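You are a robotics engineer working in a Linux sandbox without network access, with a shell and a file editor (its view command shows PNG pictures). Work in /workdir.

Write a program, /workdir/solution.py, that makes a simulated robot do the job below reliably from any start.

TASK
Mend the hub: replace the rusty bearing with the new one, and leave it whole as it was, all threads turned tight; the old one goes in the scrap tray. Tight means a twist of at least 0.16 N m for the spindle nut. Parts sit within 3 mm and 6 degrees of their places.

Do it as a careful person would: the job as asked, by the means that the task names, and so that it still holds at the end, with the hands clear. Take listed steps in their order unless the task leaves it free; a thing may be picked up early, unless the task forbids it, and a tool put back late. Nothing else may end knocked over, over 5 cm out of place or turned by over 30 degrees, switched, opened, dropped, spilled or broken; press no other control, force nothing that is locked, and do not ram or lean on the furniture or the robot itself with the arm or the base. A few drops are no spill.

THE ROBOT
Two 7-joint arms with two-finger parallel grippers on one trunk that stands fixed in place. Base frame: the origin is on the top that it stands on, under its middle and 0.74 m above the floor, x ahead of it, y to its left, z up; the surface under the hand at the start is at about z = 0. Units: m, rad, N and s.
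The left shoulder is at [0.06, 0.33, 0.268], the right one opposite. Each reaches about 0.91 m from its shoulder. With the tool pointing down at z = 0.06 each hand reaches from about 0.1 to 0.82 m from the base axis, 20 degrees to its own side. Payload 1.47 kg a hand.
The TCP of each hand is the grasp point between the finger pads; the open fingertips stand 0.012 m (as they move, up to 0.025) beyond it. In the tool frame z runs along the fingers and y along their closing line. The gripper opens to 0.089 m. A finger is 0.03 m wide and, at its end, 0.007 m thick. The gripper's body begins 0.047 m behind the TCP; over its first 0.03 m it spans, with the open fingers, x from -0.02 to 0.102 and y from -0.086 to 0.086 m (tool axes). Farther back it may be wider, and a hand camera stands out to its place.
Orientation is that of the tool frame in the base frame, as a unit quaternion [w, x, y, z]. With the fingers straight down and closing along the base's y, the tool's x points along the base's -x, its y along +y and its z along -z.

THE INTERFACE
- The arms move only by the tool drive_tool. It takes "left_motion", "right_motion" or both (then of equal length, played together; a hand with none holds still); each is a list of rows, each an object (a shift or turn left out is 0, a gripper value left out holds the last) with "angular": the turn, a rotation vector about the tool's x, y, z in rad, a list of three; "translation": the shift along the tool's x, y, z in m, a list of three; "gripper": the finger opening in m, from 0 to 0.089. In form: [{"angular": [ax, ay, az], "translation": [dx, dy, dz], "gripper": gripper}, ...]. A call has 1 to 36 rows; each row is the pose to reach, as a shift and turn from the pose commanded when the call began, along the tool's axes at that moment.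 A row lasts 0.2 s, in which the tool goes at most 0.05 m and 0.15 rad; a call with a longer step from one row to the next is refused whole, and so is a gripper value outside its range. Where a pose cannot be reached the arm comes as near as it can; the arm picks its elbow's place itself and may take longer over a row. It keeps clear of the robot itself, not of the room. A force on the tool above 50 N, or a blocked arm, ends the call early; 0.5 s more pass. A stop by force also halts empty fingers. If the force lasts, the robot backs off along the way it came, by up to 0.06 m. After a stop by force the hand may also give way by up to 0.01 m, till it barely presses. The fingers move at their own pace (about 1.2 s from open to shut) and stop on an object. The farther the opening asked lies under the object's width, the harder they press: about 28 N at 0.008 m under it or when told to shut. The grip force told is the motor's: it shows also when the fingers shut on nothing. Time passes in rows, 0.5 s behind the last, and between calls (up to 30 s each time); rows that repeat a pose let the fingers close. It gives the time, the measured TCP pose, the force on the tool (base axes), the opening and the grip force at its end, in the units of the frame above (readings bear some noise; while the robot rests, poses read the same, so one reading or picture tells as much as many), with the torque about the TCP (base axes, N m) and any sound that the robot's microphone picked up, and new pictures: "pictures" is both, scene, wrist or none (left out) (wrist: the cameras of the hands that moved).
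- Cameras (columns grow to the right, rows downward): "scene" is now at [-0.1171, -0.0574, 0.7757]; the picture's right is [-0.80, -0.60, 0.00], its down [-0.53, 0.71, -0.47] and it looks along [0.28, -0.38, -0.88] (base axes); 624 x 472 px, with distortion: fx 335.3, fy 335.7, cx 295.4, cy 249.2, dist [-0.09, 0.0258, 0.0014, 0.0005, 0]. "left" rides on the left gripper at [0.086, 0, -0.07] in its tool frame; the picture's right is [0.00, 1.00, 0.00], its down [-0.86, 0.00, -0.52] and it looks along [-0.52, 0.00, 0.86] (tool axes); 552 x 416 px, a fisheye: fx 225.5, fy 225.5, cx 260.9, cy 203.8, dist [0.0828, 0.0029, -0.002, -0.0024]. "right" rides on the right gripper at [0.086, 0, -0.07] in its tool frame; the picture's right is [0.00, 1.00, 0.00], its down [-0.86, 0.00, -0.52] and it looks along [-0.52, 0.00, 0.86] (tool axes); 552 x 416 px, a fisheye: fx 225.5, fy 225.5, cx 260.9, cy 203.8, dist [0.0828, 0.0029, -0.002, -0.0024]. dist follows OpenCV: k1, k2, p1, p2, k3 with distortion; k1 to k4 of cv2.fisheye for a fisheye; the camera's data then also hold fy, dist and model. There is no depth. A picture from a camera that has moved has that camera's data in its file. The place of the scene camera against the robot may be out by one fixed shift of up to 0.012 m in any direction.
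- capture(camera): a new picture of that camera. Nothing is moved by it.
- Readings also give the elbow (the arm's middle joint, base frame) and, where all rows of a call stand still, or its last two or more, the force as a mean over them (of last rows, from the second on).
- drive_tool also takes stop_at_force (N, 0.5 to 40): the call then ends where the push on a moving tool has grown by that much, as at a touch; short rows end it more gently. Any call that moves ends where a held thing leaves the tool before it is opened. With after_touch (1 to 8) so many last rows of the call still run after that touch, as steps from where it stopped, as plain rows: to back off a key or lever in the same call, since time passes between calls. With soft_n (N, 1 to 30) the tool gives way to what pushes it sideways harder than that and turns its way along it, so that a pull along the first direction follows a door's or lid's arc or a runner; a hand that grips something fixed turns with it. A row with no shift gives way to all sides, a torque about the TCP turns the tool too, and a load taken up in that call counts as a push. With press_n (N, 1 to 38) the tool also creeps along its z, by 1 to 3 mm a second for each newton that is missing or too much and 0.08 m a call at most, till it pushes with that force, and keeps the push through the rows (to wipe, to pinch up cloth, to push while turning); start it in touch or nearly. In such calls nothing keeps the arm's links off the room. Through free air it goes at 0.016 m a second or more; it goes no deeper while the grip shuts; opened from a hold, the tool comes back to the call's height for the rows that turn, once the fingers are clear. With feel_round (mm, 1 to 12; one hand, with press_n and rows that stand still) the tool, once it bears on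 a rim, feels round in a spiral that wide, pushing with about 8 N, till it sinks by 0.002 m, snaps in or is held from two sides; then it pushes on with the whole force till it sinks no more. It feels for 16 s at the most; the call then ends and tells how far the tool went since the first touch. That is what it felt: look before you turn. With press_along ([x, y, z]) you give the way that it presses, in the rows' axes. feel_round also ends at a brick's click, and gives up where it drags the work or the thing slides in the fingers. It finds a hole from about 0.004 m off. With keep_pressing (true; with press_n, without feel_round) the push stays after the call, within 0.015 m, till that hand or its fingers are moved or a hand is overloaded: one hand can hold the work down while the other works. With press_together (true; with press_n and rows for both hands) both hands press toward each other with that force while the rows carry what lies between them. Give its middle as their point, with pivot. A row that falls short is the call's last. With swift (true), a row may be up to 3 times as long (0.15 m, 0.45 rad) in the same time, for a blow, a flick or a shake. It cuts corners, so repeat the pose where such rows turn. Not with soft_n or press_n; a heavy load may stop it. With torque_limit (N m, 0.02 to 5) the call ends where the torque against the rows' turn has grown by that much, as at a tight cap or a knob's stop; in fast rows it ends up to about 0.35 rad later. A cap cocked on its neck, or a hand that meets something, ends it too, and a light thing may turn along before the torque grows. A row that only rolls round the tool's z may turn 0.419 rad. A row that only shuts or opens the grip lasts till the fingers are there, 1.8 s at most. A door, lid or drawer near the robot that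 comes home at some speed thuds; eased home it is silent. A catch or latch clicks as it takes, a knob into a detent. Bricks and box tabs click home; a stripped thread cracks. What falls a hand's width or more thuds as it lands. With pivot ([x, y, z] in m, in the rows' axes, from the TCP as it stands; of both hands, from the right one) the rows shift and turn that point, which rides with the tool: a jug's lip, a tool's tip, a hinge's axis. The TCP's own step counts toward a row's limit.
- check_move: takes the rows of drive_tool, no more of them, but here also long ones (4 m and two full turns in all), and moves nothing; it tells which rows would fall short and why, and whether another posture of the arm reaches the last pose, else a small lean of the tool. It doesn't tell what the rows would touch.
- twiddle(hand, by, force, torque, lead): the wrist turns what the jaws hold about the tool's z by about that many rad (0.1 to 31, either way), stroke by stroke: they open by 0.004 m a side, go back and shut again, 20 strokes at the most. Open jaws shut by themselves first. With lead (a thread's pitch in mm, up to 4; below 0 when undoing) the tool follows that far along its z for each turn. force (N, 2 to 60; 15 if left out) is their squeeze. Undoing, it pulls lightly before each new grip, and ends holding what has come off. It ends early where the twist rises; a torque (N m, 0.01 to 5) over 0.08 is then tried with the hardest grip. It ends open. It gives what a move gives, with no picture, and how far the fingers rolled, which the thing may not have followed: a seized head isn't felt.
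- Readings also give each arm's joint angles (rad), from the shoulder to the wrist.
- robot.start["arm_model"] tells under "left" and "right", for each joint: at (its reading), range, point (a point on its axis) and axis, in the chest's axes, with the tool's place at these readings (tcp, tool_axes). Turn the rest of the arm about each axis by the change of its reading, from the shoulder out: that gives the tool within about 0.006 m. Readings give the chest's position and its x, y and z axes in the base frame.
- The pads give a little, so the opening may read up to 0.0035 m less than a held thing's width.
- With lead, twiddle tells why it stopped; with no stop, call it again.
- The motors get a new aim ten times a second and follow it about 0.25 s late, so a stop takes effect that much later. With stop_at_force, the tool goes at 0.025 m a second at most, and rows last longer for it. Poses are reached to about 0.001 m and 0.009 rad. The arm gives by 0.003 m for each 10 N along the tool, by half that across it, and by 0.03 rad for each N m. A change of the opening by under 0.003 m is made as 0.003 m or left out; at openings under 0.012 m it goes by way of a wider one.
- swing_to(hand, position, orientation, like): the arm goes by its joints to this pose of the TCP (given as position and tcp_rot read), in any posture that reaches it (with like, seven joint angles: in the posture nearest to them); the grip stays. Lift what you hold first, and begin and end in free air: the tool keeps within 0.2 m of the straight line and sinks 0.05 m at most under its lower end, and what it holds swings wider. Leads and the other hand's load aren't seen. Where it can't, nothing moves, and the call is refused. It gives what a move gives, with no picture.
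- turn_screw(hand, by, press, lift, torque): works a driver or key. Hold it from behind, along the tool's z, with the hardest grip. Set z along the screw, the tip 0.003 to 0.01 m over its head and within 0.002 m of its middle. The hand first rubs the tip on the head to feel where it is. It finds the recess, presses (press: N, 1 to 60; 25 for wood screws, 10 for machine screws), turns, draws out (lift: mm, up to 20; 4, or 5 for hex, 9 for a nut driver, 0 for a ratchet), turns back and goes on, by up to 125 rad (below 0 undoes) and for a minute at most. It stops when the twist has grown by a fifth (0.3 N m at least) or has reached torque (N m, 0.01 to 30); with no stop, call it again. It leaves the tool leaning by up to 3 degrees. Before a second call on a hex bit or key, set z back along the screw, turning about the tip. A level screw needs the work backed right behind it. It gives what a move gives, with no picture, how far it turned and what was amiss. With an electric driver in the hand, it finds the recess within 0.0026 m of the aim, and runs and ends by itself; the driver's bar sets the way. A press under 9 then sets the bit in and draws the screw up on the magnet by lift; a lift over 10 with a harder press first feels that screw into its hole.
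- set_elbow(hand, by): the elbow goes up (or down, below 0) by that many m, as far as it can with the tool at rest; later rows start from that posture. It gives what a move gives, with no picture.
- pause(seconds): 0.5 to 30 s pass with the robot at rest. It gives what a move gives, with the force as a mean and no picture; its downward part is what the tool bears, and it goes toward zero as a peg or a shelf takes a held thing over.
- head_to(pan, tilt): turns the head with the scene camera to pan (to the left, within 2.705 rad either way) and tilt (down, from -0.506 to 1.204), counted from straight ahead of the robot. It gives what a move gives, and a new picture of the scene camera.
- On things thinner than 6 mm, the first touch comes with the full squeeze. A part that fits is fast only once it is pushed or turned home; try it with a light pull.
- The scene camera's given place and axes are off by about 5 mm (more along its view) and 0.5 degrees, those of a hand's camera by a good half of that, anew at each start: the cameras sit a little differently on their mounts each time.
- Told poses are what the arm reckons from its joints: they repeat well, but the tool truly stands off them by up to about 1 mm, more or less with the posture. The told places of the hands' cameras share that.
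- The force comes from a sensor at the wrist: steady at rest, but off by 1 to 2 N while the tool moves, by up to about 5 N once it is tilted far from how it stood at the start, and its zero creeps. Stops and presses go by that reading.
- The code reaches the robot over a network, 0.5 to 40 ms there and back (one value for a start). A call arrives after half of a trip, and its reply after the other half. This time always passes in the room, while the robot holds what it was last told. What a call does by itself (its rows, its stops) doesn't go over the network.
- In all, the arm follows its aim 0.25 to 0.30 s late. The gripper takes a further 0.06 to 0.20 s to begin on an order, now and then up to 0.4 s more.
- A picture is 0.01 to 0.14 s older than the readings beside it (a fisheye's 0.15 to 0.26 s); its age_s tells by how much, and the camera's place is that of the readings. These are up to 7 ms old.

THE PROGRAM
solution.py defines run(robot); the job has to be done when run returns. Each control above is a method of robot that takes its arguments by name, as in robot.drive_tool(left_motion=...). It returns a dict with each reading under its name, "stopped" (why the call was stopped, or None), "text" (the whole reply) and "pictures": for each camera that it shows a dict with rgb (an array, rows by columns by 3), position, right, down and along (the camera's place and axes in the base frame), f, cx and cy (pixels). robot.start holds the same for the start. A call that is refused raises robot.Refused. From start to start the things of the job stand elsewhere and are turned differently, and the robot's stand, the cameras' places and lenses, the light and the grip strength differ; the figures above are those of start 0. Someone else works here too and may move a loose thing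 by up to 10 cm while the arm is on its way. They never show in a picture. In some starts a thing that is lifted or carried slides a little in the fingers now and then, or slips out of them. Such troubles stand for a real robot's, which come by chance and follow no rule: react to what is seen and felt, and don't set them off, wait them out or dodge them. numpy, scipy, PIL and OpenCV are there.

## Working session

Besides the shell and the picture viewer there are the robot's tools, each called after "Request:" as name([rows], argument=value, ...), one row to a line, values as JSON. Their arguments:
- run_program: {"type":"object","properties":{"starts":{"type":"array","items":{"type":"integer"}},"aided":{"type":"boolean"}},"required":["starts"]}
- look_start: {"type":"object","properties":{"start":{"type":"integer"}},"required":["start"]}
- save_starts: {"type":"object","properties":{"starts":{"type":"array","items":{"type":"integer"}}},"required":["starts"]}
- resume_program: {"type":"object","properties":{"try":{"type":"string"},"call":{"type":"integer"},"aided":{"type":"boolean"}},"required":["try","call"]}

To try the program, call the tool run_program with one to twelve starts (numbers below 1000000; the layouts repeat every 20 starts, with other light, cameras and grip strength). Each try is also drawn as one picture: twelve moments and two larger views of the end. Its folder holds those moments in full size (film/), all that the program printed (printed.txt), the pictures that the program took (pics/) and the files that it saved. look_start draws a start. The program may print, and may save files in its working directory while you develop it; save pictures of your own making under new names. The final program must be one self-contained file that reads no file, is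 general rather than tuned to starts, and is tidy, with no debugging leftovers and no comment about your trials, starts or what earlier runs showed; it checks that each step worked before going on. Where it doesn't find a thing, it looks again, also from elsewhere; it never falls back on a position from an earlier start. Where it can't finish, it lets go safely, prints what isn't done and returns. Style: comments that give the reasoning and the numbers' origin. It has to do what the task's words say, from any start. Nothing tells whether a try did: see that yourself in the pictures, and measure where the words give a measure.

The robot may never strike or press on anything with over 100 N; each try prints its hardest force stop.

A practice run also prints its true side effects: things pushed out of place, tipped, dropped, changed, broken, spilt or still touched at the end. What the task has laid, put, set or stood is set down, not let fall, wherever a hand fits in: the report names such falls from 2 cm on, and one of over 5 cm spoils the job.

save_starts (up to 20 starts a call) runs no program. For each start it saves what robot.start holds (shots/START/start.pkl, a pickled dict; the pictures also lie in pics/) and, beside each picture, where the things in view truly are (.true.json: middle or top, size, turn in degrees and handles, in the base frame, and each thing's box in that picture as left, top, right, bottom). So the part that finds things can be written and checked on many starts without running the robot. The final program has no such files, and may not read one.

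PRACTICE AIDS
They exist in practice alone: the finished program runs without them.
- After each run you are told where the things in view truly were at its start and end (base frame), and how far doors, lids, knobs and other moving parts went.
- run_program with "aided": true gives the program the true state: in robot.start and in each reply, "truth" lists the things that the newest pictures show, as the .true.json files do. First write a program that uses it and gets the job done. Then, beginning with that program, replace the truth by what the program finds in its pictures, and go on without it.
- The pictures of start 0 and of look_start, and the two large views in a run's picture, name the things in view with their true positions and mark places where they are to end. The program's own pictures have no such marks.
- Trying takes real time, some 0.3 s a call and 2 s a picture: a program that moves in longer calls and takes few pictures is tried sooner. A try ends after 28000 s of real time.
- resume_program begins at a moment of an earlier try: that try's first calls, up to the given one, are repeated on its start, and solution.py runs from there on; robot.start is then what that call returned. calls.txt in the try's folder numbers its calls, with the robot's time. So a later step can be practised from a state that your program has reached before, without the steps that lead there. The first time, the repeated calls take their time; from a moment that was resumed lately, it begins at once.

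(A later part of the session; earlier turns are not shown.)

```bash
cd /workdir && ls && wc -l src/*.py && cat build.sh
```

```text
__pycache__
build.sh
dev
pics
runs
shots
solution.py
src
start0
tab.py
   359 src/a_model.py
   430 src/b_motion.py
   200 src/c_vision.py
   179 src/c_vision_shapes.py
   220 src/d_eyes.py
   680 src/e_job.py
   252 src/z_dev.py
  2320 total
#!/bin/bash
# usage: build.sh final | stub | dev
cd /workdir
if [ "$1" = final ]; then cat src/[a-y]_*.py > solution.py
else ( cat src/[a-y]_*.py; echo; echo "STUB = $([ "$1" = stub ] && echo True || echo False)"; cat src/z_dev.py ) > solution.py; fi
python3 -m py_compile solution.py && echo built $1
```

```bash
cd /workdir && cat src/a_model.py src/b_motion.py
```

```text
"""Mend the trailer hub.

The hub is stripped from the top (cap, retainer, nut, washer, outer bearing, hub body, spacer),
each part is set down on a free piece of the bench, the rusty bearing goes into the scrap tray,
the new one onto the spindle, and all parts go back in the leaflet's order.

Units are m, rad and N. A hand pose is [x, y, z, heading, lean]: the place of the TCP, the
direction of the hand's camera side, and how far the hand leans from upright toward that side.
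"""
from contextlib import suppress
from copy import copy
from dataclasses import dataclass, replace
from itertools import product

import cv2
import numpy as np
from scipy.sparse.csgraph import dijkstra
from scipy.spatial.transform import Rotation

UP = np.array([0.0, 0.0, 1.0])
HEADINGS = np.arange(24) * np.pi / 12


class Trouble(Exception):
    """A step did not work. Its caller may try again or in another way."""


class Cramped(Trouble):
    """There is no room for a move, with the gaps that are being kept."""


class Lost(Trouble):
    def __init__(self, part, how='is not where it was'):
        super().__init__(f'the {part.name} {how}')
        self.part = part


class Dropped(Lost):
    def __init__(self, grip):
        super().__init__(grip.part, 'slipped from the fingers')
        self.grip = grip


# ---------------------------------------------------------------------------------------------
# The things of the job. Sizes are measured on the parts; all heights are above a part's foot.
# ---------------------------------------------------------------------------------------------

@dataclass(frozen=True)
class Part:
    name: str
    radius: float   # at its widest
    height: float
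    width: float    # what the jaws close on
    tips: float     # height of the fingertips in a grip
    seat: float     # height of its foot above the bench when it is fitted
    fold: int = 0   # how many headings suit the jaws: on the nut's flats, between the studs; 0 for any

    def headings(self, spin):
        """The headings to grip it with, given one that suits."""
        return spin + np.arange(self.fold) * 2 * np.pi / self.fold if self.fold else HEADINGS

    def middle(self, tilt):
        """The height of its middle when it rests at a tilt."""
        return ((np.array(SECTIONS[self]) / 1000 - (0, self.height / 2)) @ (abs(np.sin(tilt)), -np.cos(tilt))).max()


CAP = Part('grease cap', 0.028, 0.056, 0.056, 0.008, 0.074)
RETAINER = Part('nut retainer', 0.0215, 0.013, 0.043, 0.001, 0.104)
NUT = Part('spindle nut', 0.0185, 0.014, 0.032, 0.003, 0.101, fold=6)
WASHER = Part('washer', 0.023, 0.005, 0.046, 0.0004, 0.096)
OUTER = Part('outer bearing', 0.0215, 0.022, 0.043, 0.0135, 0.074)
BODY = Part('hub body', 0.064, 0.066, 0.056, 0.040, 0.020, fold=4)
SPACER = Part('spacer', 0.019, 0.029, 0.038, 0.012, 0.044)
# An inner bearing is a cone that can be held only by the 3.5 mm rib at its foot.
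RUSTY = Part('rusty bearing', 0.0265, 0.020, 0.053, 0.0008, 0.024)
NEW = Part('new bearing', 0.0265, 0.020, 0.053, 0.0008, 0.024)
STACK = (CAP, RETAINER, NUT, WASHER, OUTER, BODY, SPACER)   # from the top down
REVERSIBLE = (NUT, WASHER, SPACER)                          # alike at both ends

# Half cross-sections as (radius, height) in mm, up the outside and down the bore, measured in close pictures.
# Each corner shows as a circle; corners that a picture cannot tell apart are merged.
BEARING_SECTION = ((26, 0), (26.4, 3), (21.7, 19.8), (16.1, 20), (17.5, 0))
SECTIONS = {
    CAP: ((27.8, 0), (27.9, 49.2), (25.9, 53.2), (0, 56), (0, 50), (25.5, 48), (25.5, 0)),
    RETAINER: ((21, 0), (21.2, 13), (12, 13), (19.8, 0)),
    NUT: ((15.7, 0), (15.9, 14.2), (11.6, 14.2), (12.1, 0)),
    WASHER: ((22.1, 0), (22.6, 4.6), (13.2, 4.9), (13.9, 0)),
    OUTER: ((16, 0), (21.2, 11.5), (21.4, 22), (13.3, 22), (13.3, 0)),
    BODY: ((32.5, 0), (63.7, 20.6), (33, 21.5), (28, 24.8), (28, 53.7), (24.6, 54), (24, 65.6), (21.8, 66), (27, 0)),
    SPACER: ((18.4, 0), (18.6, 28.9), (12.8, 28.9), (13.7, 0)),
    RUSTY: BEARING_SECTION,
    NEW: BEARING_SECTION,
}
SPINDLE_SECTION = ((16, 24), (16.3, 44.3), (12.4, 44.5), (12.4, 96), (11, 110.8), (9.5, 112.8), (0, 112.8), (0, 24))
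STUD_CIRCLE, STUD_RADIUS, STUD_TOP = 0.0508, 0.0049, 0.044
# The tilts in degrees at which a part can lie other than upright: on the long sides of its section.
LYING = {CAP: (90,), RETAINER: (90, 180), NUT: (90,), WASHER: (), OUTER: (66, 90, 180), BODY: (33,), SPACER: (90,),
         RUSTY: (106, 180), NEW: (106, 180)}

SPINDLE_TOP = 0.1125
PITCH = 0.00175
PLATE_HALF, PLATE_FACE, PLATE_TOP = 0.060, 0.010, 0.016     # the red plate, and its bolt heads
TRAY_HALF, TRAY_TOP, TRAY_FLOOR = 0.065, 0.030, 0.004
# The leaflet is an A3 sheet that leans back on a prop.
LEAFLET_HALF, LEAFLET_DEPTH, LEAFLET_LEAN, LEAFLET_TOP = 0.21, 0.193, 0.134, 0.265


# ---------------------------------------------------------------------------------------------
# Geometry
# ---------------------------------------------------------------------------------------------

def wrap(angle, period=2 * np.pi):
    return (angle + period / 2) % period - period / 2


def unit(angle):
    return np.stack([np.cos(angle), np.sin(angle)], -1)


def bearing_of(vector):
    return np.arctan2(vector[..., 1], vector[..., 0])


def norm(vector):
    return np.sqrt((np.asarray(vector) ** 2).sum(-1))


def turned(xy, angle):
    c, s = np.cos(angle), np.sin(angle)
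    return np.stack([c * xy[..., 0] - s * xy[..., 1], s * xy[..., 0] + c * xy[..., 1]], -1)


def ring(radius, z, count):
    xy = radius * unit(np.arange(count) * 2 * np.pi / count)
    return np.c_[xy, np.full(count, z)]


def hand_axes(heading, lean=0.0):
    """The tool's axes (as columns) for a heading and a lean; takes arrays too."""
    heading, lean = np.broadcast_arrays(heading, lean)
    c, s, cl, sl = np.cos(heading), np.sin(heading), np.cos(lean), np.sin(lean)
    return np.stack([np.stack([c * cl, s, -c * sl], -1), np.stack([s * cl, -c, -s * sl], -1),
                     np.stack([-sl, 0 * sl, -cl], -1)], -2)


def pose_of(tcp, axes):
    return np.array([*tcp, bearing_of(axes[:, 1]) + np.pi / 2, np.arcsin(-axes[2, 0])])


def rotvec(matrix):
    return Rotation.from_matrix(matrix).as_rotvec()


def rotation(vector):
    return Rotation.from_rotvec(vector).as_matrix()


def tip_reach(opening):
    """How far the fingertips stand beyond the TCP: they swing on a 55 mm parallel linkage."""
    return 0.0124 + np.sqrt(0.055 ** 2 - (0.0355 - (0.089 - opening) / 2) ** 2) - 0.042


@dataclass(frozen=True)
class Grip:
    """How a part sits in the hand."""
    part: Part
    lean: float
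    foot: tuple     # the middle of its foot, in tool axes
    opening: float  # of the jaws on the way in and out
    tilt: float = 0.0   # of the part, toward the heading; 'foot' is then the place that its middle is over

    @property
    def tips(self):
        """How high the fingertips are above the part's foot, at their lowest corner."""
        corner = np.array([0.015 * np.sign(self.lean), 0, tip_reach(self.part.width)])
        return (hand_axes(0.0, self.lean) @ (corner - self.foot))[2]

    @property
    def drop(self):
        """How high the part's foot still is when the fingers meet the bench."""
        return max(0.0, -self.tips)

    @property
    def depth(self):
        """How far the fingertips reach down past the part's top."""
        return 2 * self.part.middle(self.tilt) - self.tips

    def slid(self, down):
        return replace(self, foot=tuple(self.foot - down * UP @ hand_axes(0.0, self.lean)))

    def leaning(self, lean):
        """The same hold with the hand at another lean."""
        tilt = self.tilt + lean - self.lean
        middle = self.foot + self.part.middle(self.tilt) * UP @ hand_axes(0.0, self.lean)
        return replace(self, lean=lean, tilt=tilt, foot=tuple(middle - self.part.middle(tilt) * UP @ hand_axes(0.0, lean)))

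    def pose(self, xy, foot_z, heading):
        """The hand pose(s) that put the part's foot at xy and foot_z."""
        heading = np.asarray(heading, float)
        xy = np.broadcast_to(xy, heading.shape + (2,))
        foot = np.concatenate([xy, np.full(heading.shape + (1,), foot_z)], -1)
        tcp = foot - hand_axes(heading, self.lean) @ self.foot
        return np.concatenate([tcp, heading[..., None], np.full_like(heading, self.lean)[..., None]], -1)

    def spheres(self):
        """The held part as [x, y, z, radius] spheres in tool axes: its lower rim."""
        size = 0.012 if self.part is BODY else 0.006
        rim = ring(self.part.radius - size / 2, size, 12 if self.part is BODY else 8)
        return np.c_[rim @ hand_axes(0.0, self.lean) + self.foot, np.full(len(rim), size)]


def grip_on(part, lean=0.0, tilt=0.0):
    """The grip on a part that rests on something flat."""
    opening = 2 * NUT.radius + 0.012 if part is NUT else part.width + (0.010 if lean and not tilt else 0.014)
    if tilt:
        # The usual place on the part's side comes 9 mm from the fingers' ends, or as near as the bench allows.
        pinch = part.middle(tilt) * UP + (part.tips + 0.004 - part.height / 2) * np.array([np.sin(tilt), 0, np.cos(tilt)])
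        pinch[2] = max(pinch[2], 0.002 + 0.009 * np.cos(lean) + 0.015 * abs(np.sin(lean)))
        return Grip(part, lean, tuple([0, 0, tip_reach(part.width) - 0.009] - pinch @ hand_axes(0.0, lean)), opening, tilt)
    if not lean:
        return Grip(part, 0.0, (0.0, 0.0, tip_reach(part.width) + part.tips), opening)
    # Leaning fingers reach lowest with one corner, 15 mm from their middle. The part is set where
    # the 3 mm of pad above that corner are widest.
    from_corner = [0.0014 * (np.tan(lean) - 1 / np.tan(lean)), 0, -part.tips] @ hand_axes(0.0, lean)
    return Grip(part, lean, tuple(from_corner + [0.015 * np.sign(lean), 0, tip_reach(part.width)]), opening)


# The inner bearing sits 9 cm under the spindle's end, deeper than the palm (7 cm) lets an upright
# hand go. Leaning toward the camera side lets the spindle pass the palm's thin side.
RUSTY_GRIP = Grip(RUSTY, 0.62, (0.006, 0.0, 0.0205), 0.068)
NEW_GRIP = grip_on(NEW, 0.68)
# The washer overhangs the outer bearing, so on the spindle the rounded fingertips can go past its foot.
WASHER_GRIP = replace(grip_on(WASHER), foot=(0.0, 0.0, tip_reach(WASHER.width) - 0.0012))


def lifted(pose, rise):
    return pose + np.multiply.outer(rise, [0, 0, 1, 0, 0])


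# ---------------------------------------------------------------------------------------------
# The robot's shape and kinematics
# ---------------------------------------------------------------------------------------------

# Each link as (joints before it, radius, centre line), for the right arm standing straight up.
LINKS = (
    (0, 0.048, [(0, 0, 0.03), (0, 0, 0.155)]),
    (1, 0.048, [(0, 0, 0.19), (0, 0, 0.268), (0, 0.05, 0.268)]),
    (2, 0.050, [(0, 0.08, 0.268), (0, 0.08, 0.35), (0, 0, 0.39), (0, 0, 0.48)]),
    (3, 0.048, [(0.01, 0.01, 0.52), (0.0525, 0.025, 0.561), (0.0525, -0.04, 0.561)]),
    (4, 0.046, [(0.0525, -0.07, 0.561), (-0.025, -0.06, 0.65), (-0.025, 0.005, 0.66), (-0.025, 0, 0.74)]),
    (5, 0.043, [(-0.025, 0, 0.79), (-0.025, -0.06, 0.83), (-0.025, -0.06, 0.9035)]),
    (6, 0.042, [(-0.025, -0.03, 0.9035), (-0.025, 0, 0.9035), (-0.101, 0, 0.9035), (-0.101, 0, 0.98)]),
)
# The trunk: a drum, the plate on it, and the pole that slants back to the head.
TRUNK = np.array([(0, 0, 0.02, 0.055), (-0.14, 0, 0.78, 0.09)]
                 + [(x, 0, 0.082, 0.032) for x in np.linspace(-0.08, 0.055, 6)]
                 + [(-0.16 * t, 0, 0.09 + 0.63 * t, 0.036) for t in np.linspace(0.05, 1, 16)])
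FEET, FOOT_RADIUS = np.array([(0.06, 0.33), (0.06, -0.33), (0.0, 0.0)]), 0.08  # where the robot stands
# The joint servos' stiffness (N m / rad) and the hand's own give along the tool (m / N),
# fitted to how the TCP sags under a known push.
SERVO_STIFFNESS = np.array([1500.0, 1500, 1000, 1000, 1000, 800, 800])
HAND_GIVE = 0.0003


def hand_spheres(opening):
    """The gripper and its camera as [x, y, z, radius] spheres in tool axes."""
    half, tip = opening / 2, tip_reach(opening)
    finger = [(x, half + 0.0035, tip - 0.0045, 0.0045) for x in (-0.011, 0, 0.011)]
    finger += [(x, half + 0.005, tip - 0.018, 0.008) for x in (-0.008, 0.008)]
    finger += [(0, half + 0.008, tip - 0.034, 0.015), (0, half + 0.025, tip - 0.060, 0.018),
               (0, half / 2 + 0.031, tip / 2 - 0.076, 0.018), (0, 0.028, -0.070, 0.023), (0, 0.018, -0.108, 0.036)]
    middle = [(0, 0, -0.070, 0.023), (0, 0, -0.150, 0.044), (0.088, 0, -0.078, 0.020), (0.060, 0, -0.108, 0.016)]
    return np.array(finger + [(x, -y, z, r) for x, y, z, r in finger] + middle)


class Chain:
    """One arm's kinematics. All methods take any number of postures at once."""

    def __init__(self, model, chest):
        self.low, self.high = np.array(model['range']).T
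        self.axis = np.array(model['axis'])
        self.axis /= norm(self.axis)[:, None]
        self.point = np.array(model['point']) + chest
        self.tcp = np.array(model['tcp']) + chest
        self.tool = Rotation.from_matrix(np.array(model['tool_axes']).T).as_matrix()
        # Restate the model for all joints at zero, where LINKS is measured.
        R, t = self.frames(-np.array(model['at']))
        self.axis = np.einsum('iab,ib->ia', R[:7], self.axis)
        self.point = np.einsum('iab,ib->ia', R[:7], self.point) + t[:7]
        self.tcp, self.tool = R[7] @ self.tcp + t[7], R[7] @ self.tool
        self.base = self.point[0, :2]
        self.side = np.sign(self.axis[0, 2])    # -1 for the left arm, the right one's mirror image
        spheres = []
        for link, radius, line in LINKS:
            line = np.array(line) * [1, self.side, 1]
            points = [line[0]] + [p for a, b in zip(line, line[1:])
                                  for p in np.linspace(a, b, 1 + int(np.ceil(norm(b - a) / 0.045)))[1:]]
            spheres += [(link, *(p + [*self.base, 0]), radius) for p in points]
        spheres = np.array(spheres)
        self.link_of, self.link_spheres = spheres[:, 0].astype(int), spheres[:, 1:]

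    def frames(self, q):
        """The rotation and shift of links 0 to 7."""
        cross = np.cross(np.eye(3), self.axis[:, None])
        angle = q[..., None, None]
        turn = np.eye(3) + np.sin(angle) * cross + (1 - np.cos(angle)) * (cross @ cross)
        shift = self.point - (turn @ self.point[..., None])[..., 0]
        R, t = [np.broadcast_to(np.eye(3), q.shape[:-1] + (3, 3))], [np.zeros(q.shape[:-1] + (3,))]
        for i in range(7):
            t.append(t[-1] + (R[-1] @ shift[..., i, :, None])[..., 0])
            R.append(R[-1] @ turn[..., i, :, :])
        return np.stack(R, -3), np.stack(t, -2)

    def tool_at(self, q):
        """The TCP, the tool's axes and the Jacobian."""
        R, t = self.frames(q)
        tcp = R[..., 7, :, :] @ self.tcp + t[..., 7, :]
        axis = (R[..., :7, :, :] @ self.axis[..., None])[..., 0]
        point = (R[..., :7, :, :] @ self.point[..., None])[..., 0] + t[..., :7, :]
< truncated lines 320-539 >
...."""
        room = self.rate(poses, rise, **how)
        order = np.argsort(0.001 * np.abs(wrap(poses[:, 3] - (self.pose[3] if near is None else near))) - room)[:3]
        if room[order[0]] < 0:
            raise Cramped(f'the {self.name} hand has no room at {poses[0, :2].round(3)}')
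        return poses[order[room[order] >= max(0, room[order[0]] - 0.006)]]

    def routes(self, goals, height):
        """Ways to each goal: up to a height, across (straight or in a bow) and down."""
        start, goals = self.pose, goals.copy()
        # Turn the way that keeps the last joint from its limit.
        swept = wrap(bearing_of(goals[:, :2] - self.chain.base) - bearing_of(start[:2] - self.chain.base))
        rolled = self.chain.side * (self.q[6] - self.chain.posture(goals)[0][:, 6])
        goals[:, 3] += 2 * np.pi * np.round((start[3] + swept + rolled - goals[:, 3]) / (2 * np.pi))
        far = np.abs(goals - start).max(0)
        along = np.linspace(0, 1, 3 + int(max(np.hypot(*far[:2]) / 0.018, far[3:].max() / 0.12)))[:, None]
        routes, index = [], []
        for bow in (0, 0.2, -0.2, 0.45, -0.45) if np.hypot(*far[:2]) > 0.08 else (0,):
            for i, goal in enumerate(goals):
                across = start + along * (goal - start)
                across[:, :2] += bow * np.sin(np.pi * along) * turned(goal[:2] - start[:2], np.pi / 2)
                across[:, 2] = max(height, goal[2])
                routes.append(np.r_[np.linspace(start, across[0], LEG, endpoint=False), across,
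                                    np.linspace(across[-1], goal, LEG + 1)[1:]])
                index.append(i)
        return np.array(routes), np.array(index)

    def follow(self, routes):
        """The postures that the arm will take along routes from where it is, and whether it can follow."""
        q, postures, follows = np.tile(self.q, (len(routes), 1)), [], True
        for step in routes.swapaxes(0, 1):
            before, (q, miss) = q, self.chain.solve(q, step, 3)
            follows &= (miss < 0.001) & (np.abs(q - before).max(-1) < 0.6)
            postures.append(q)
        return np.stack(postures, 1), follows

    def plan(self, goals, depth, opening, skip):
        """The lowest roomy route to one of the goals that ends near the plain posture and lets the hand
        sink by depth. Gives the route and the goal's index, or None."""
        wide = self.width if self.grip or opening is None else max(self.width, opening)
        cramped = min(0.0, float(self.room(self.q, wide, self.grip)))
        sinking = np.linspace(0, depth, 2 + int(depth / 0.03))[:, None] * [0, 0, -1, 0, 0]
        plain, low = self.chain.posture(goals)[0], goals[:, 2].min()
        best, best_score = None, -0.001
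        for height in [low] + [z for z in (0.10, 0.14, 0.19, 0.25, 0.33) if z > low + 0.015]:
            routes, index = self.routes(goals, height)
            steps = routes.shape[1]
            q, follows = self.follow(np.concatenate([routes, routes[:, -1:] + sinking], 1))
            follows &= np.abs(q[:, steps] - plain[index]).max(-1) < 0.5
            room = np.c_[self.room(q[:, :steps], wide, self.grip), self.room(q[:, steps:], opening, self.grip, skip)]
            # The hand has to get out of wherever it is.
            room[:, :LEG] = np.where(np.abs(routes[:, :LEG, 2] - self.tcp[2]) < 0.02, AMPLE, room[:, :LEG] - cramped)
            score = np.where(follows, room.min(1), -1) - 1e-4 * np.arange(len(routes))
            i = score.argmax()
            if score[i] > best_score + (0.003 if best else 0):
                best, best_score = (routes[i], index[i]), score[i]
            if best_score > 0.5 * AMPLE:
                break
        return best

    def swing_plan(self, goals, preference=0.5):
        """The postures to swing through to one of some goal postures, the first ones preferred.
        This is the shortest clear path among postures above both ends and all around the base."""
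        ends = [self.pose] + [pose_of(*self.chain.tool_at(q)[:2]) for q in goals[:3]]
        poses = [lifted(end, rise) for end in ends for rise in (0.0, 0.05, 0.11, 0.2)]
        poses += [[*(self.chain.base + reach * unit(toward)), z, toward + roll, 0] for toward in np.arange(-2.8, 3, 0.4)
                  for reach, z in ((0.3, 0.25), (0.48, 0.22), (0.22, 0.35), (0.4, 0.42)) for roll in (0, 1.6, -1.6)]
        between, miss = self.chain.posture(np.array(poses))
        nodes = np.r_[[self.q], goals, between[(miss < 0.0005) & (self.room(between, grip=self.grip) > 0)]]
        cramped = np.minimum(0, self.room(nodes, grip=self.grip))
        lengths = 0.5 + norm((nodes[:, None] - nodes) * [1, 1, 1, 0.7, 0.4, 0.4, 0.2])
        lengths[:, cramped < -0.003] = np.inf
        checked = np.zeros(lengths.shape, bool)
        for patience in np.linspace(1, 0, 1000) ** 2:    # the longer the search, the sooner any goal will do
            cost, before = dijkstra(lengths, indices=0, return_predecessors=True)
            path = [1 + np.argmin(cost[1:1 + len(goals)] + patience * preference * np.arange(len(goals)))]
            if np.isinf(cost[path[0]]):
                break
            while path[0]:
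                path.insert(0, before[path[0]])
            legs = [(a, b) for a, b in zip(path, path[1:]) if not checked[a, b]]
            if not legs:
                return nodes[path[1:]], path[-1] - 1
            for a, b in legs:
                share = np.linspace(0, 1, 4 + int(lengths[a, b] / 0.06))
                room = self.room(nodes[a] + share[:, None] * (nodes[b] - nodes[a]), grip=self.grip)
                checked[a, b] = checked[b, a] = True
                if (room < np.interp(share, [0, 0.3, 0.7, 1], [cramped[a], 0, 0, cramped[b]]) - 0.001).any():
                    lengths[a, b] = lengths[b, a] = np.inf
        raise Cramped(f'the {self.name} arm finds no clear way')

    # ----- driving -----

    def take_in(self, reply, aim):
        """Read the reply to a move toward an aim, and raise what went wrong. Gives why the move was stopped."""
        self.read(reply)
        stopped, short = reply['stopped'] or '', 'out of reach' in reply['text']
        self.aim = (self.tcp, self.axes) if stopped or short else aim
        if self.grip and (self.width < self.grip.part.width - 0.007 or 'left the tool' in stopped):
            grip = self.grip
            self.release()
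            raise Dropped(grip)
        if short:
            self.shyness += 0.003 * ('would meet' in reply['text'])
            raise Trouble(f'the {self.name} arm fell short of its aim')
        if stopped and 'asked' not in stopped and 'left the tool' not in stopped:
            raise Trouble(f'the {self.name} arm was {stopped}')
        return stopped

    def drive(self, poses, **options):
        """Play one row for each (tcp, axes) or (tcp, axes, opening). True if a touch or a twist ended it."""
        for first in range(0, len(poses), CALL_ROWS):
            chunk, (origin, frame) = poses[first:first + CALL_ROWS], self.aim
            rows = [dict(translation=((pose[0] - origin) @ frame).tolist(), angular=rotvec(frame.T @ pose[1]).tolist(),
                         **({'gripper': float(pose[2])} if len(pose) > 2 else {})) for pose in chunk]
            stopped = self.take_in(self.robot.drive_tool(**{f'{self.name}_motion': rows}, **options), chunk[-1][:2])
            # 'A held thing left the tool' is also said when bare fingertips come off what they pressed on.
            if 'asked' in stopped or (stopped and self.line_to(*chunk[-1][:2], **options)):
                return True
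        return False

    def line_to(self, tcp, axes, step=ROW_SHIFT, turn=ROW_TURN, hold=0, **options):
        origin, frame = self.aim
        vector = rotvec(frame.T @ axes)
        count = max(1, int(np.ceil(max(norm(tcp - origin) / step, norm(vector) / turn))))
        poses = [(origin + (tcp - origin) * t, frame @ rotation(vector * t)) for t in np.arange(1, count + 1) / count]
        return self.drive(poses + poses[-1:] * hold, **options)

    def line(self, pose, **options):
        """Go straight to a pose."""
        return self.line_to(pose[:3], hand_axes(pose[3], pose[4]), **options)

    def jaws(self, opening):
        self.drive([(*self.aim, opening)])

    def close(self, grip):
        """Close the jaws with their full force, and check that they are on the part."""
        part = grip.part
        self.jaws(part.width - 0.012)
        # The pads' give takes up to 3.5 mm off the reading. A nut on its side is taken across its corners.
        missed = self.width < part.width - 0.0035
        if missed or self.width > (2 * part.radius if part is NUT and grip.tilt else part.width) + 0.0015:
            self.jaws(grip.opening)
            raise Lost(part, 'is not between the jaws') if missed else Trouble(f'the jaws do not close on the {part.name}')
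        self.grip = grip

    def release(self):
        opening, self.grip = self.grip.opening, None
        self.jaws(opening)

    def travel(self, goals, depth=0.0, opening=None, skip=()):
        """Go clear of everything to one of the goals, from which the hand must be able to sink by depth
        with that opening. Gives the goal that it went to."""
        plan = self.plan(goals, depth, opening, skip)
        if plan is None:
            postures, index = self.swing_plan(self.chain.posture(goals)[0])
            self.swing(postures)
            plan = goals[[index] * (2 * LEG + 1)], index
        route, index = plan
        # Equal rows along each leg, and one more at its end so that the corner is not cut.
        poses, pace = [], 0.7 if self.grip else 1.0
        for leg in route[:LEG + 1], route[LEG:-LEG], route[-LEG - 1:]:
            steps = np.diff(leg, axis=0)
            time = np.r_[0, np.cumsum(np.maximum(norm(steps[:, :3]) / ROW_SHIFT, norm(steps[:, 3:]) / ROW_TURN))] / pace
            if time[-1] > 0.05:
                at = np.r_[np.linspace(0, time[-1], 1 + int(np.ceil(time[-1])))[1:], time[-1]]
                poses += list(np.stack([np.interp(at, time, column) for column in leg.T], -1))
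        jaws = () if opening is None or self.grip else (opening,)
        self.drive([(p[:3], hand_axes(p[3], p[4]), *jaws) for p in poses or route[-1:]])
        return goals[index]

    def swing(self, postures):
        """Go through postures by the joints. The controller picks its own way between two postures, so the
        pieces are short. It refuses one on which the tool would stray or a held part tip; then half of it does."""
        for goal in postures:
            start, done = self.q, 0.0
            piece = 1 / (1 + int(np.abs((goal - start) * [2, 2, 2, 2, 1.5, 1.5, 1]).max()))
            while done < 0.999:
                q = start + (goal - start) * min(1.0, done + piece)
                tcp, axes, _ = self.chain.tool_at(q)
                quaternion = np.roll(Rotation.from_matrix(axes).as_quat(), 1)
                try:
                    reply = self.robot.swing_to(hand=self.name, position=tcp.tolist(), orientation=quaternion.tolist(),
                                                like=q.tolist())
                except self.robot.Refused as refusal:
                    if piece < 0.05:
                        raise Trouble(f'the {self.name} arm cannot swing: {refusal}')
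                    piece /= 2
                else:
                    self.take_in(reply, (tcp, axes))
                    done += piece

    def choose_rests(self, busy):
        """Rank folded postures with the hand high up by how clear they keep of the other arm's way to
        the places 'busy'. The upper arm stands upright, so joints 1 and 3 can turn the bulge of the
        shoulder one way and the forearm another."""
        shoulder, forearm = (a.ravel() for a in np.meshgrid(np.arange(-2.7, 2.8, 0.3), np.arange(-2.7, 1.0, 0.3)))
        q = np.tile([0.0, 0, 0, 0.95, 0, np.pi - 0.95, 0], (len(shoulder), 1))
        q[:, 0], q[:, 2] = shoulder, forearm - shoulder
        q = q[self.room(q, others=self.other.body()[:4]) > 0.005]
        if not len(q):
            raise Cramped(f'the {self.name} arm has no place to rest')
        centres, radii = self.chain.spheres(q, hand_spheres(self.width))
        way = np.linspace(self.other.chain.base, busy, 6).reshape(-1, 2)
        gap = norm(centres[:, :, None, :2] - way).min(-1) - radii
        cost = np.exp(-gap / 0.07)[:, 6:].sum(1) + 0.01 * np.abs(q - self.q)[:, [0, 2]].sum(1)
        self.rests = q[np.argsort(cost)[:12]]

    def rest(self):
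        """Get out of the other arm's way."""
        if np.abs(self.rests[0] - self.q).max() > 0.1:
            postures, index = self.swing_plan(self.rests, preference=10.0)
            self.swing(postures)
            self.rests = np.roll(self.rests, -index, 0)
            self.rests[0] = self.q      # the controller may have put the elbow a little elsewhere

    # ----- working along the vertical -----

    def touch(self, pose, rise, step=0.002, force=2.5):
        """Go slowly to a pose lifted by rise. True if something was touched on the way."""
        return self.line(lifted(pose, rise), step=step, stop_at_force=force)

    def strain(self, pose, way, zero):
        """Push down (way 1) or pull up (way -1) along the vertical of a pose, by 4 N more at each step,
        and yield the force after each. A loaded arm also sags sideways and tips, which would jam a close
        fit: that much is asked for the other way, and the hand gives way to what side force is left."""
        give, xy, z = self.chain.give(self.q), pose[:2], self.aim[0][2]
        while True:
            load = self.force - zero
            ahead = load[2] + 2.5 * way if abs(load[2]) > 1.5 else 0.0
            xy = np.clip(xy + 0.0001 * load[:2], pose[:2] - 0.003, pose[:2] + 0.003)
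            z -= 4.0 * way * give[2]
            self.drive([(np.r_[xy - give[:2] * ahead, z], rotation(-give[3:] * ahead) @ hand_axes(pose[3], pose[4]))] * 2)
            yield way * (self.force[2] - zero[2])

    def wring(self, pose, push, angle, spiral=0.0):
        """Turn the held part to and fro about its upright axis, under a light push. While it turns, friction
        acts along the turn, so a ring that would wedge under a straight push sinks. A spiral adds a circle
        of that radius, to find a hole."""
        axes = hand_axes(pose[3], pose[4])
        lever = axes @ self.grip.foot
        foot = np.r_[pose[:2], self.tcp[2] - push * self.chain.give(self.q)[2]] + lever
        poses = []
        for phase in np.arange(1, 9) * np.pi / 4:
            turn = rotation(UP * angle * np.sin(phase))
            poses.append((foot + np.r_[unit(phase), 0] * spiral * (phase < 6) - turn @ lever, turn @ axes))
        self.drive(poses)

    def ease(self, pose):
        """Take the load off after strain(), staying where the hand has got to."""
        self.line(np.r_[self.tcp, pose[3:]], step=0.01)
```

```bash
cd /workdir && sed -n 315,359p src/a_model.py; sed -n 1,182p src/b_motion.py
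```

```text
        """The TCP, the tool's axes and the Jacobian."""
        R, t = self.frames(q)
        tcp = R[..., 7, :, :] @ self.tcp + t[..., 7, :]
        axis = (R[..., :7, :, :] @ self.axis[..., None])[..., 0]
        point = (R[..., :7, :, :] @ self.point[..., None])[..., 0] + t[..., :7, :]
        jacobian = np.concatenate([np.cross(axis, tcp[..., None, :] - point), axis], -1).swapaxes(-1, -2)
        return tcp, R[..., 7, :, :] @ self.tool, jacobian

    def solve(self, q, pose, steps):
        """Go from q to the pose by least joint motion, as drive_tool does. Gives the posture and the miss."""
        axes = hand_axes(pose[..., 3], pose[..., 4])
        for step in range(steps + 1):
            tcp, now, jacobian = self.tool_at(q)
            turn = 0.5 * np.cross(now.swapaxes(-1, -2), axes.swapaxes(-1, -2)).sum(-2)
            error = np.concatenate([pose[..., :3] - tcp, turn], -1)
            if step == steps:
                return q, norm(error[..., :3]) + 0.1 * norm((now - axes).reshape(*q.shape[:-1], 9))
            across = jacobian.swapaxes(-1, -2)
            change = (across @ np.linalg.solve(jacobian @ across + 1e-4 * np.eye(6), error[..., None]))[..., 0]
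            change *= np.minimum(1, 0.5 / (np.abs(change).max(-1, keepdims=True) + 1e-9))
            q = np.clip(q + change, self.low, self.high)

    def posture(self, pose):
        """The plain elbow-up posture for a pose, and the miss. The last joint is at zero when
        the camera faces away from the arm's base."""
        wrist = pose[..., :2] + 0.25 * np.sin(pose[..., 4:]) * unit(pose[..., 3]) - self.base
        seed = np.broadcast_to([0.0, 0.3, 0, 2.0, 0, 0.85, 0], pose.shape[:-1] + (7,)).copy()
        seed[..., 0] = self.side * bearing_of(wrist)
        seed[..., 6] = self.side * wrap(bearing_of(wrist) - pose[..., 3])
        return self.solve(seed, pose, 9)

    def spheres(self, q, hand):
        """The links' spheres and then the hand's, placed for q: centres and radii."""
        R, t = self.frames(q)
        local = np.r_[self.link_spheres[:, :3], hand[:, :3] @ self.tool.T + self.tcp]
        link = np.r_[self.link_of, np.full(len(hand), 7)]
        centres = [(R[..., i, :, :] @ local[link == i].T).swapaxes(-1, -2) + t[..., i, None, :] for i in range(8)]
        return np.concatenate(centres, -2), np.r_[self.link_spheres[:, 3], hand[:, 3]]

    def give(self, q):
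        """How the tool shifts and turns for each newton that pushes it up."""
        _, axes, jacobian = self.tool_at(q)
        give = (jacobian / SERVO_STIFFNESS) @ jacobian[2]
        give[:3] += HAND_GIVE * (UP + axes[:, 2] * axes[2, 2]) / 2     # half as much across the tool
        return give


# ---------------------------------------------------------------------------------------------
# What is known of the bench
# ---------------------------------------------------------------------------------------------

# Gaps that the arms keep: about twice the error of what is known of each obstacle.
GAP_PART, GAP_LEAFLET, GAP_TRUNK = 0.004, 0.014, 0.010
GAP_ARM = 0.024     # the controller keeps two links 0.024 to 0.033 m apart, as these spheres measure it
GAP_COLUMN = 0.139  # and it keeps a wrist's axis 0.135 m from the other arm's upright part
GAP_JOINT = 0.2     # nearer to a joint's limit the arm swings its elbow about
STRETCHED = 0.35    # the elbow's angle when the arm is at its longest
AMPLE = 0.02        # more room than this beyond those gaps makes a move no better


def beyond(first, second):
    """Distance from a solid, given the signed distances from two square sets of its faces."""
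    return np.hypot(np.maximum(first, 0), np.maximum(second, 0)) + np.minimum(np.maximum(first, second), 0)


def sphere_gap(centres, radii, others):
    """The least gap between each posture's spheres and some fixed spheres."""
    square = (centres ** 2).sum(-1)[..., None] - 2 * centres @ others[:, :3].T + (others[:, :3] ** 2).sum(-1)
    return ((np.sqrt(np.maximum(square, 0)) - others[:, 3]).min(-1) - radii).min(-1)


def square_gap(points, xy, turn):
    """How far points lie from a square's middle, measured square to its sides."""
    return np.abs(turned(points[..., :2] - xy, -turn)).max(-1)


class Bench:
    def __init__(self):
        self.normals = self.edges = None    # the bench top is where normals @ xy < edges
        self.fence = None                   # how far the arms may go along each normal
        self.hub = self.plate = None        # xy of the spindle, and the turn of its plate
        self.tray = self.leaflet = None     # x, y and turn; the leaflet's is of its front edge
        self.fitted = [RUSTY, *reversed(STACK)]
        self.loose = {}                     # part: xy
        self.tipped = {}                    # part: its tilt as last seen, if it has fallen
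        self.spin = {}                      # part: a heading that suits the jaws
        self.daring = 0.0                   # the share of the gaps that is given up, where nothing else helps

    def place(self, part, xy):
        """Note that a part is loose at xy, or with None that it is the top one on the spindle."""
        self.fitted = [other for other in self.fitted if other is not part] + [part] * (xy is None)
        self.loose[part] = xy
        if xy is None:
            del self.loose[part]
            self.tipped.pop(part, None)

    def headings(self, grip):
        """The headings that a grip on a loose part can have. One that lies on its side is gripped across its axis."""
        part = grip.part
        if 0 < abs(grip.tilt) < 3:
            return self.spin[part] + np.pi * np.array([0, 1] if part in REVERSIBLE else [grip.tilt < 0])
        return part.headings(self.spin.get(part))

    def inside(self, xy):
        return (self.edges - xy @ self.normals.T).min(-1)

    def bounds(self):
        """The lowest and highest xy of the bench top, with a margin."""
        middles = self.normals * self.edges[:, None]
        corners = middles + np.roll(middles, 1, 0)
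        return corners.min(0) - 0.05, corners.max(0) + 0.05

    def floor(self, xy):
        """The height of what a loose part would lie on."""
        return (TRAY_FLOOR * (square_gap(xy, self.tray[:2], self.tray[2]) < TRAY_HALF)
                + PLATE_FACE * (square_gap(xy, self.hub, self.plate) < PLATE_HALF))

    def leaflet_gap(self, points):
        back, along = np.moveaxis(turned(points[..., :2] - self.leaflet[:2], -self.leaflet[2]), -1, 0)
        z, prop = points[..., 2], LEAFLET_DEPTH - LEAFLET_LEAN
        sheet = (z * LEAFLET_LEAN - back * LEAFLET_TOP) / np.hypot(LEAFLET_LEAN, LEAFLET_TOP)
        rear = (z * prop + (back - LEAFLET_DEPTH) * LEAFLET_TOP) / np.hypot(prop, LEAFLET_TOP)
        return beyond(np.abs(along) - LEAFLET_HALF, np.maximum(np.maximum(sheet, rear), z - LEAFLET_TOP))

    def gap(self, points, skip=()):
        """How far points are from the things on the bench, less the gaps to be kept."""
        xy, z, margin = points[..., :2], points[..., 2], GAP_PART * (1 - self.daring)
        gap = self.leaflet_gap(points) - GAP_LEAFLET * (1 - self.daring)
        posts = [(at, np.hypot(p.radius, p.height / 2), max(p.height, 2 * p.radius)) if p in self.tipped
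                 else (at, p.radius, p.height + TRAY_FLOOR) for p, at in self.loose.items() if p not in skip]
        if self.hub is not None and 'hub' not in skip:
            posts += [(self.hub, 0.016, SPINDLE_TOP), (self.hub, NEW.radius, NEW.seat)]
            posts += [(self.hub, p.radius, p.seat + p.height) for p in self.fitted]
            # To take a part that has fallen on the plate, the fingers must go down to it.
            if not any(self.floor(self.loose[p]) > TRAY_FLOOR for p in skip if p in self.loose):
                gap = np.minimum(gap, beyond(square_gap(xy, self.hub, self.plate) - PLATE_HALF, z - PLATE_TOP) - margin)
        for at, radius, top in posts:
            gap = np.minimum(gap, beyond(norm(xy - at) - radius, z - top) - margin)
        if self.tray is not None:
            wall = np.abs(square_gap(xy, self.tray[:2], self.tray[2]) - (TRAY_HALF - 0.0035)) - 0.0035
            gap = np.minimum(gap, beyond(wall, z - TRAY_TOP) - margin)
        return gap

    def room(self, centres, radii, skip=()):
        """How much room each posture's spheres have."""
        gap = np.minimum(self.gap(centres, skip), (self.fence - centres[..., :2] @ self.normals.T).min(-1))
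        # The bench top is only a limit, and the small spheres of the fingers do touch it.
        return np.where(centres[..., 2] - radii < np.where(radii < 0.016, -0.004, 0.004), -1.0, gap - radii).min(-1)

    def floor_gap(self, xy, skip=()):
        """How far places on the bench top are from its edges and from all that stands on it."""
        points = np.concatenate([xy, np.zeros(xy.shape[:-1] + (1,))], -1)
        gaps = [self.gap(points, skip), self.inside(xy) - 0.01, norm(xy[..., None, :] - FEET).min(-1) - FOOT_RADIUS]
        if self.tray is not None:
            gaps.append(square_gap(xy, self.tray[:2], self.tray[2]) - TRAY_HALF)
        return np.minimum.reduce(gaps)


# ---------------------------------------------------------------------------------------------
# Moving an arm
# ---------------------------------------------------------------------------------------------

ROW_SHIFT, ROW_TURN, CALL_ROWS = 0.04, 0.14, 36     # a little under drive_tool's limits
LEG = 9     # steps in which a route's rise and descent are checked: 3 cm at most


class Arm:
    def __init__(self, robot, name, bench):
        self.robot, self.name, self.bench = robot, name, bench
        self.chain = Chain(robot.start['arm_model'][name], np.array(robot.start['chest position']))
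        self.other = None       # the other arm
        self.grip = None        # what the hand holds
        self.rests = None       # postures in which it is out of the other's way, best first
        self.shyness = GAP_ARM  # grows when the controller turns out to want more
        self.read(robot.start)
        self.aim = self.tcp, self.axes      # the commanded pose, which rows count from

    # ----- readings -----

    def read(self, reply):
        def value(key):
            return np.array(reply[f'{self.name}_{key}'])
        self.tcp, self.q = value('position'), value('joint angles')
        self.axes = Rotation.from_quat(np.roll(value('tcp_rot'), -1)).as_matrix()
        self.force, self.torque, self.width = value('force'), value('torque'), float(value('grip_width'))
        self.heard = ' '.join(line for line in reply['text'].splitlines() if line.startswith('heard'))

    @property
    def pose(self):
        return pose_of(self.tcp, self.axes)

    def body(self, q=None):
        """The whole arm as [x, y, z, radius] spheres."""
        centres, radii = self.chain.spheres(self.q if q is None else q, hand_spheres(self.width))
        return np.c_[centres, radii]

    # ----- planning -----

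    def room(self, q, opening=None, grip=None, skip=(), others=None):
        """The room that postures leave, up to AMPLE. Below zero they must not be taken."""
        others = self.other.body() if others is None else others
        hand = hand_spheres(self.width if opening is None else opening)
        centres, radii = self.chain.spheres(q, hand if grip is None else np.r_[hand, grip.spheres()])
        link = np.r_[self.chain.link_of, np.full(len(radii) - len(self.chain.link_of), 7)]
        moving, inner, outer = link >= 2, link <= 2, link >= 5
        room = self.bench.room(centres[..., moving, :], radii[moving], skip)
        trunk, other = (sphere_gap(centres[..., moving, :], radii[moving], fixed) for fixed in (TRUNK, others))
        own = norm(centres[..., outer, None, :] - centres[..., None, inner, :]) - radii[outer, None] - radii[inner]
        joints = np.minimum(np.minimum(q - self.chain.low, self.chain.high - q).min(-1), q[..., 3] - STRETCHED)
        column = norm(centres[..., link == 6, :2][..., -3:, :] - self.other.chain.base).min(-1) - GAP_COLUMN + GAP_ARM
        # Daring costs little here: the controller itself keeps the robot's links apart, by falling short.
        arms, share = np.minimum.reduce([other, column, own.min((-1, -2))]), 1 - self.bench.daring * 0.8
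        terms = [room, trunk - GAP_TRUNK * share, (arms - self.shyness + GAP_TRUNK * (1 - share)) * 0.6,
                 (joints - GAP_JOINT * share) * 0.06]
        self.terms = terms
        return np.minimum(np.minimum.reduce(terms), AMPLE)

    def rate(self, poses, rise, **how):
        """The room for the hand at each pose and straight above it up to rise, with the other arm at rest."""
        q, miss = self.chain.posture(lifted(poses[..., None, :], np.linspace(0, rise, 2 + int(rise / 0.035))))
        room = self.room(q, others=self.other.body(self.other.rests[0]), **how)
        return np.where(miss < 0.0005, room, -1.0).min(-1)

    def best(self, poses, rise, near=None, **how):
        """The three roomiest of some poses; of equal ones those nearest to a heading, or to the present one."""
        room = self.rate(poses, rise, **how)
        order = np.argsort(0.001 * np.abs(wrap(poses[:, 3] - (self.pose[3] if near is None else near))) - room)[:3]
```

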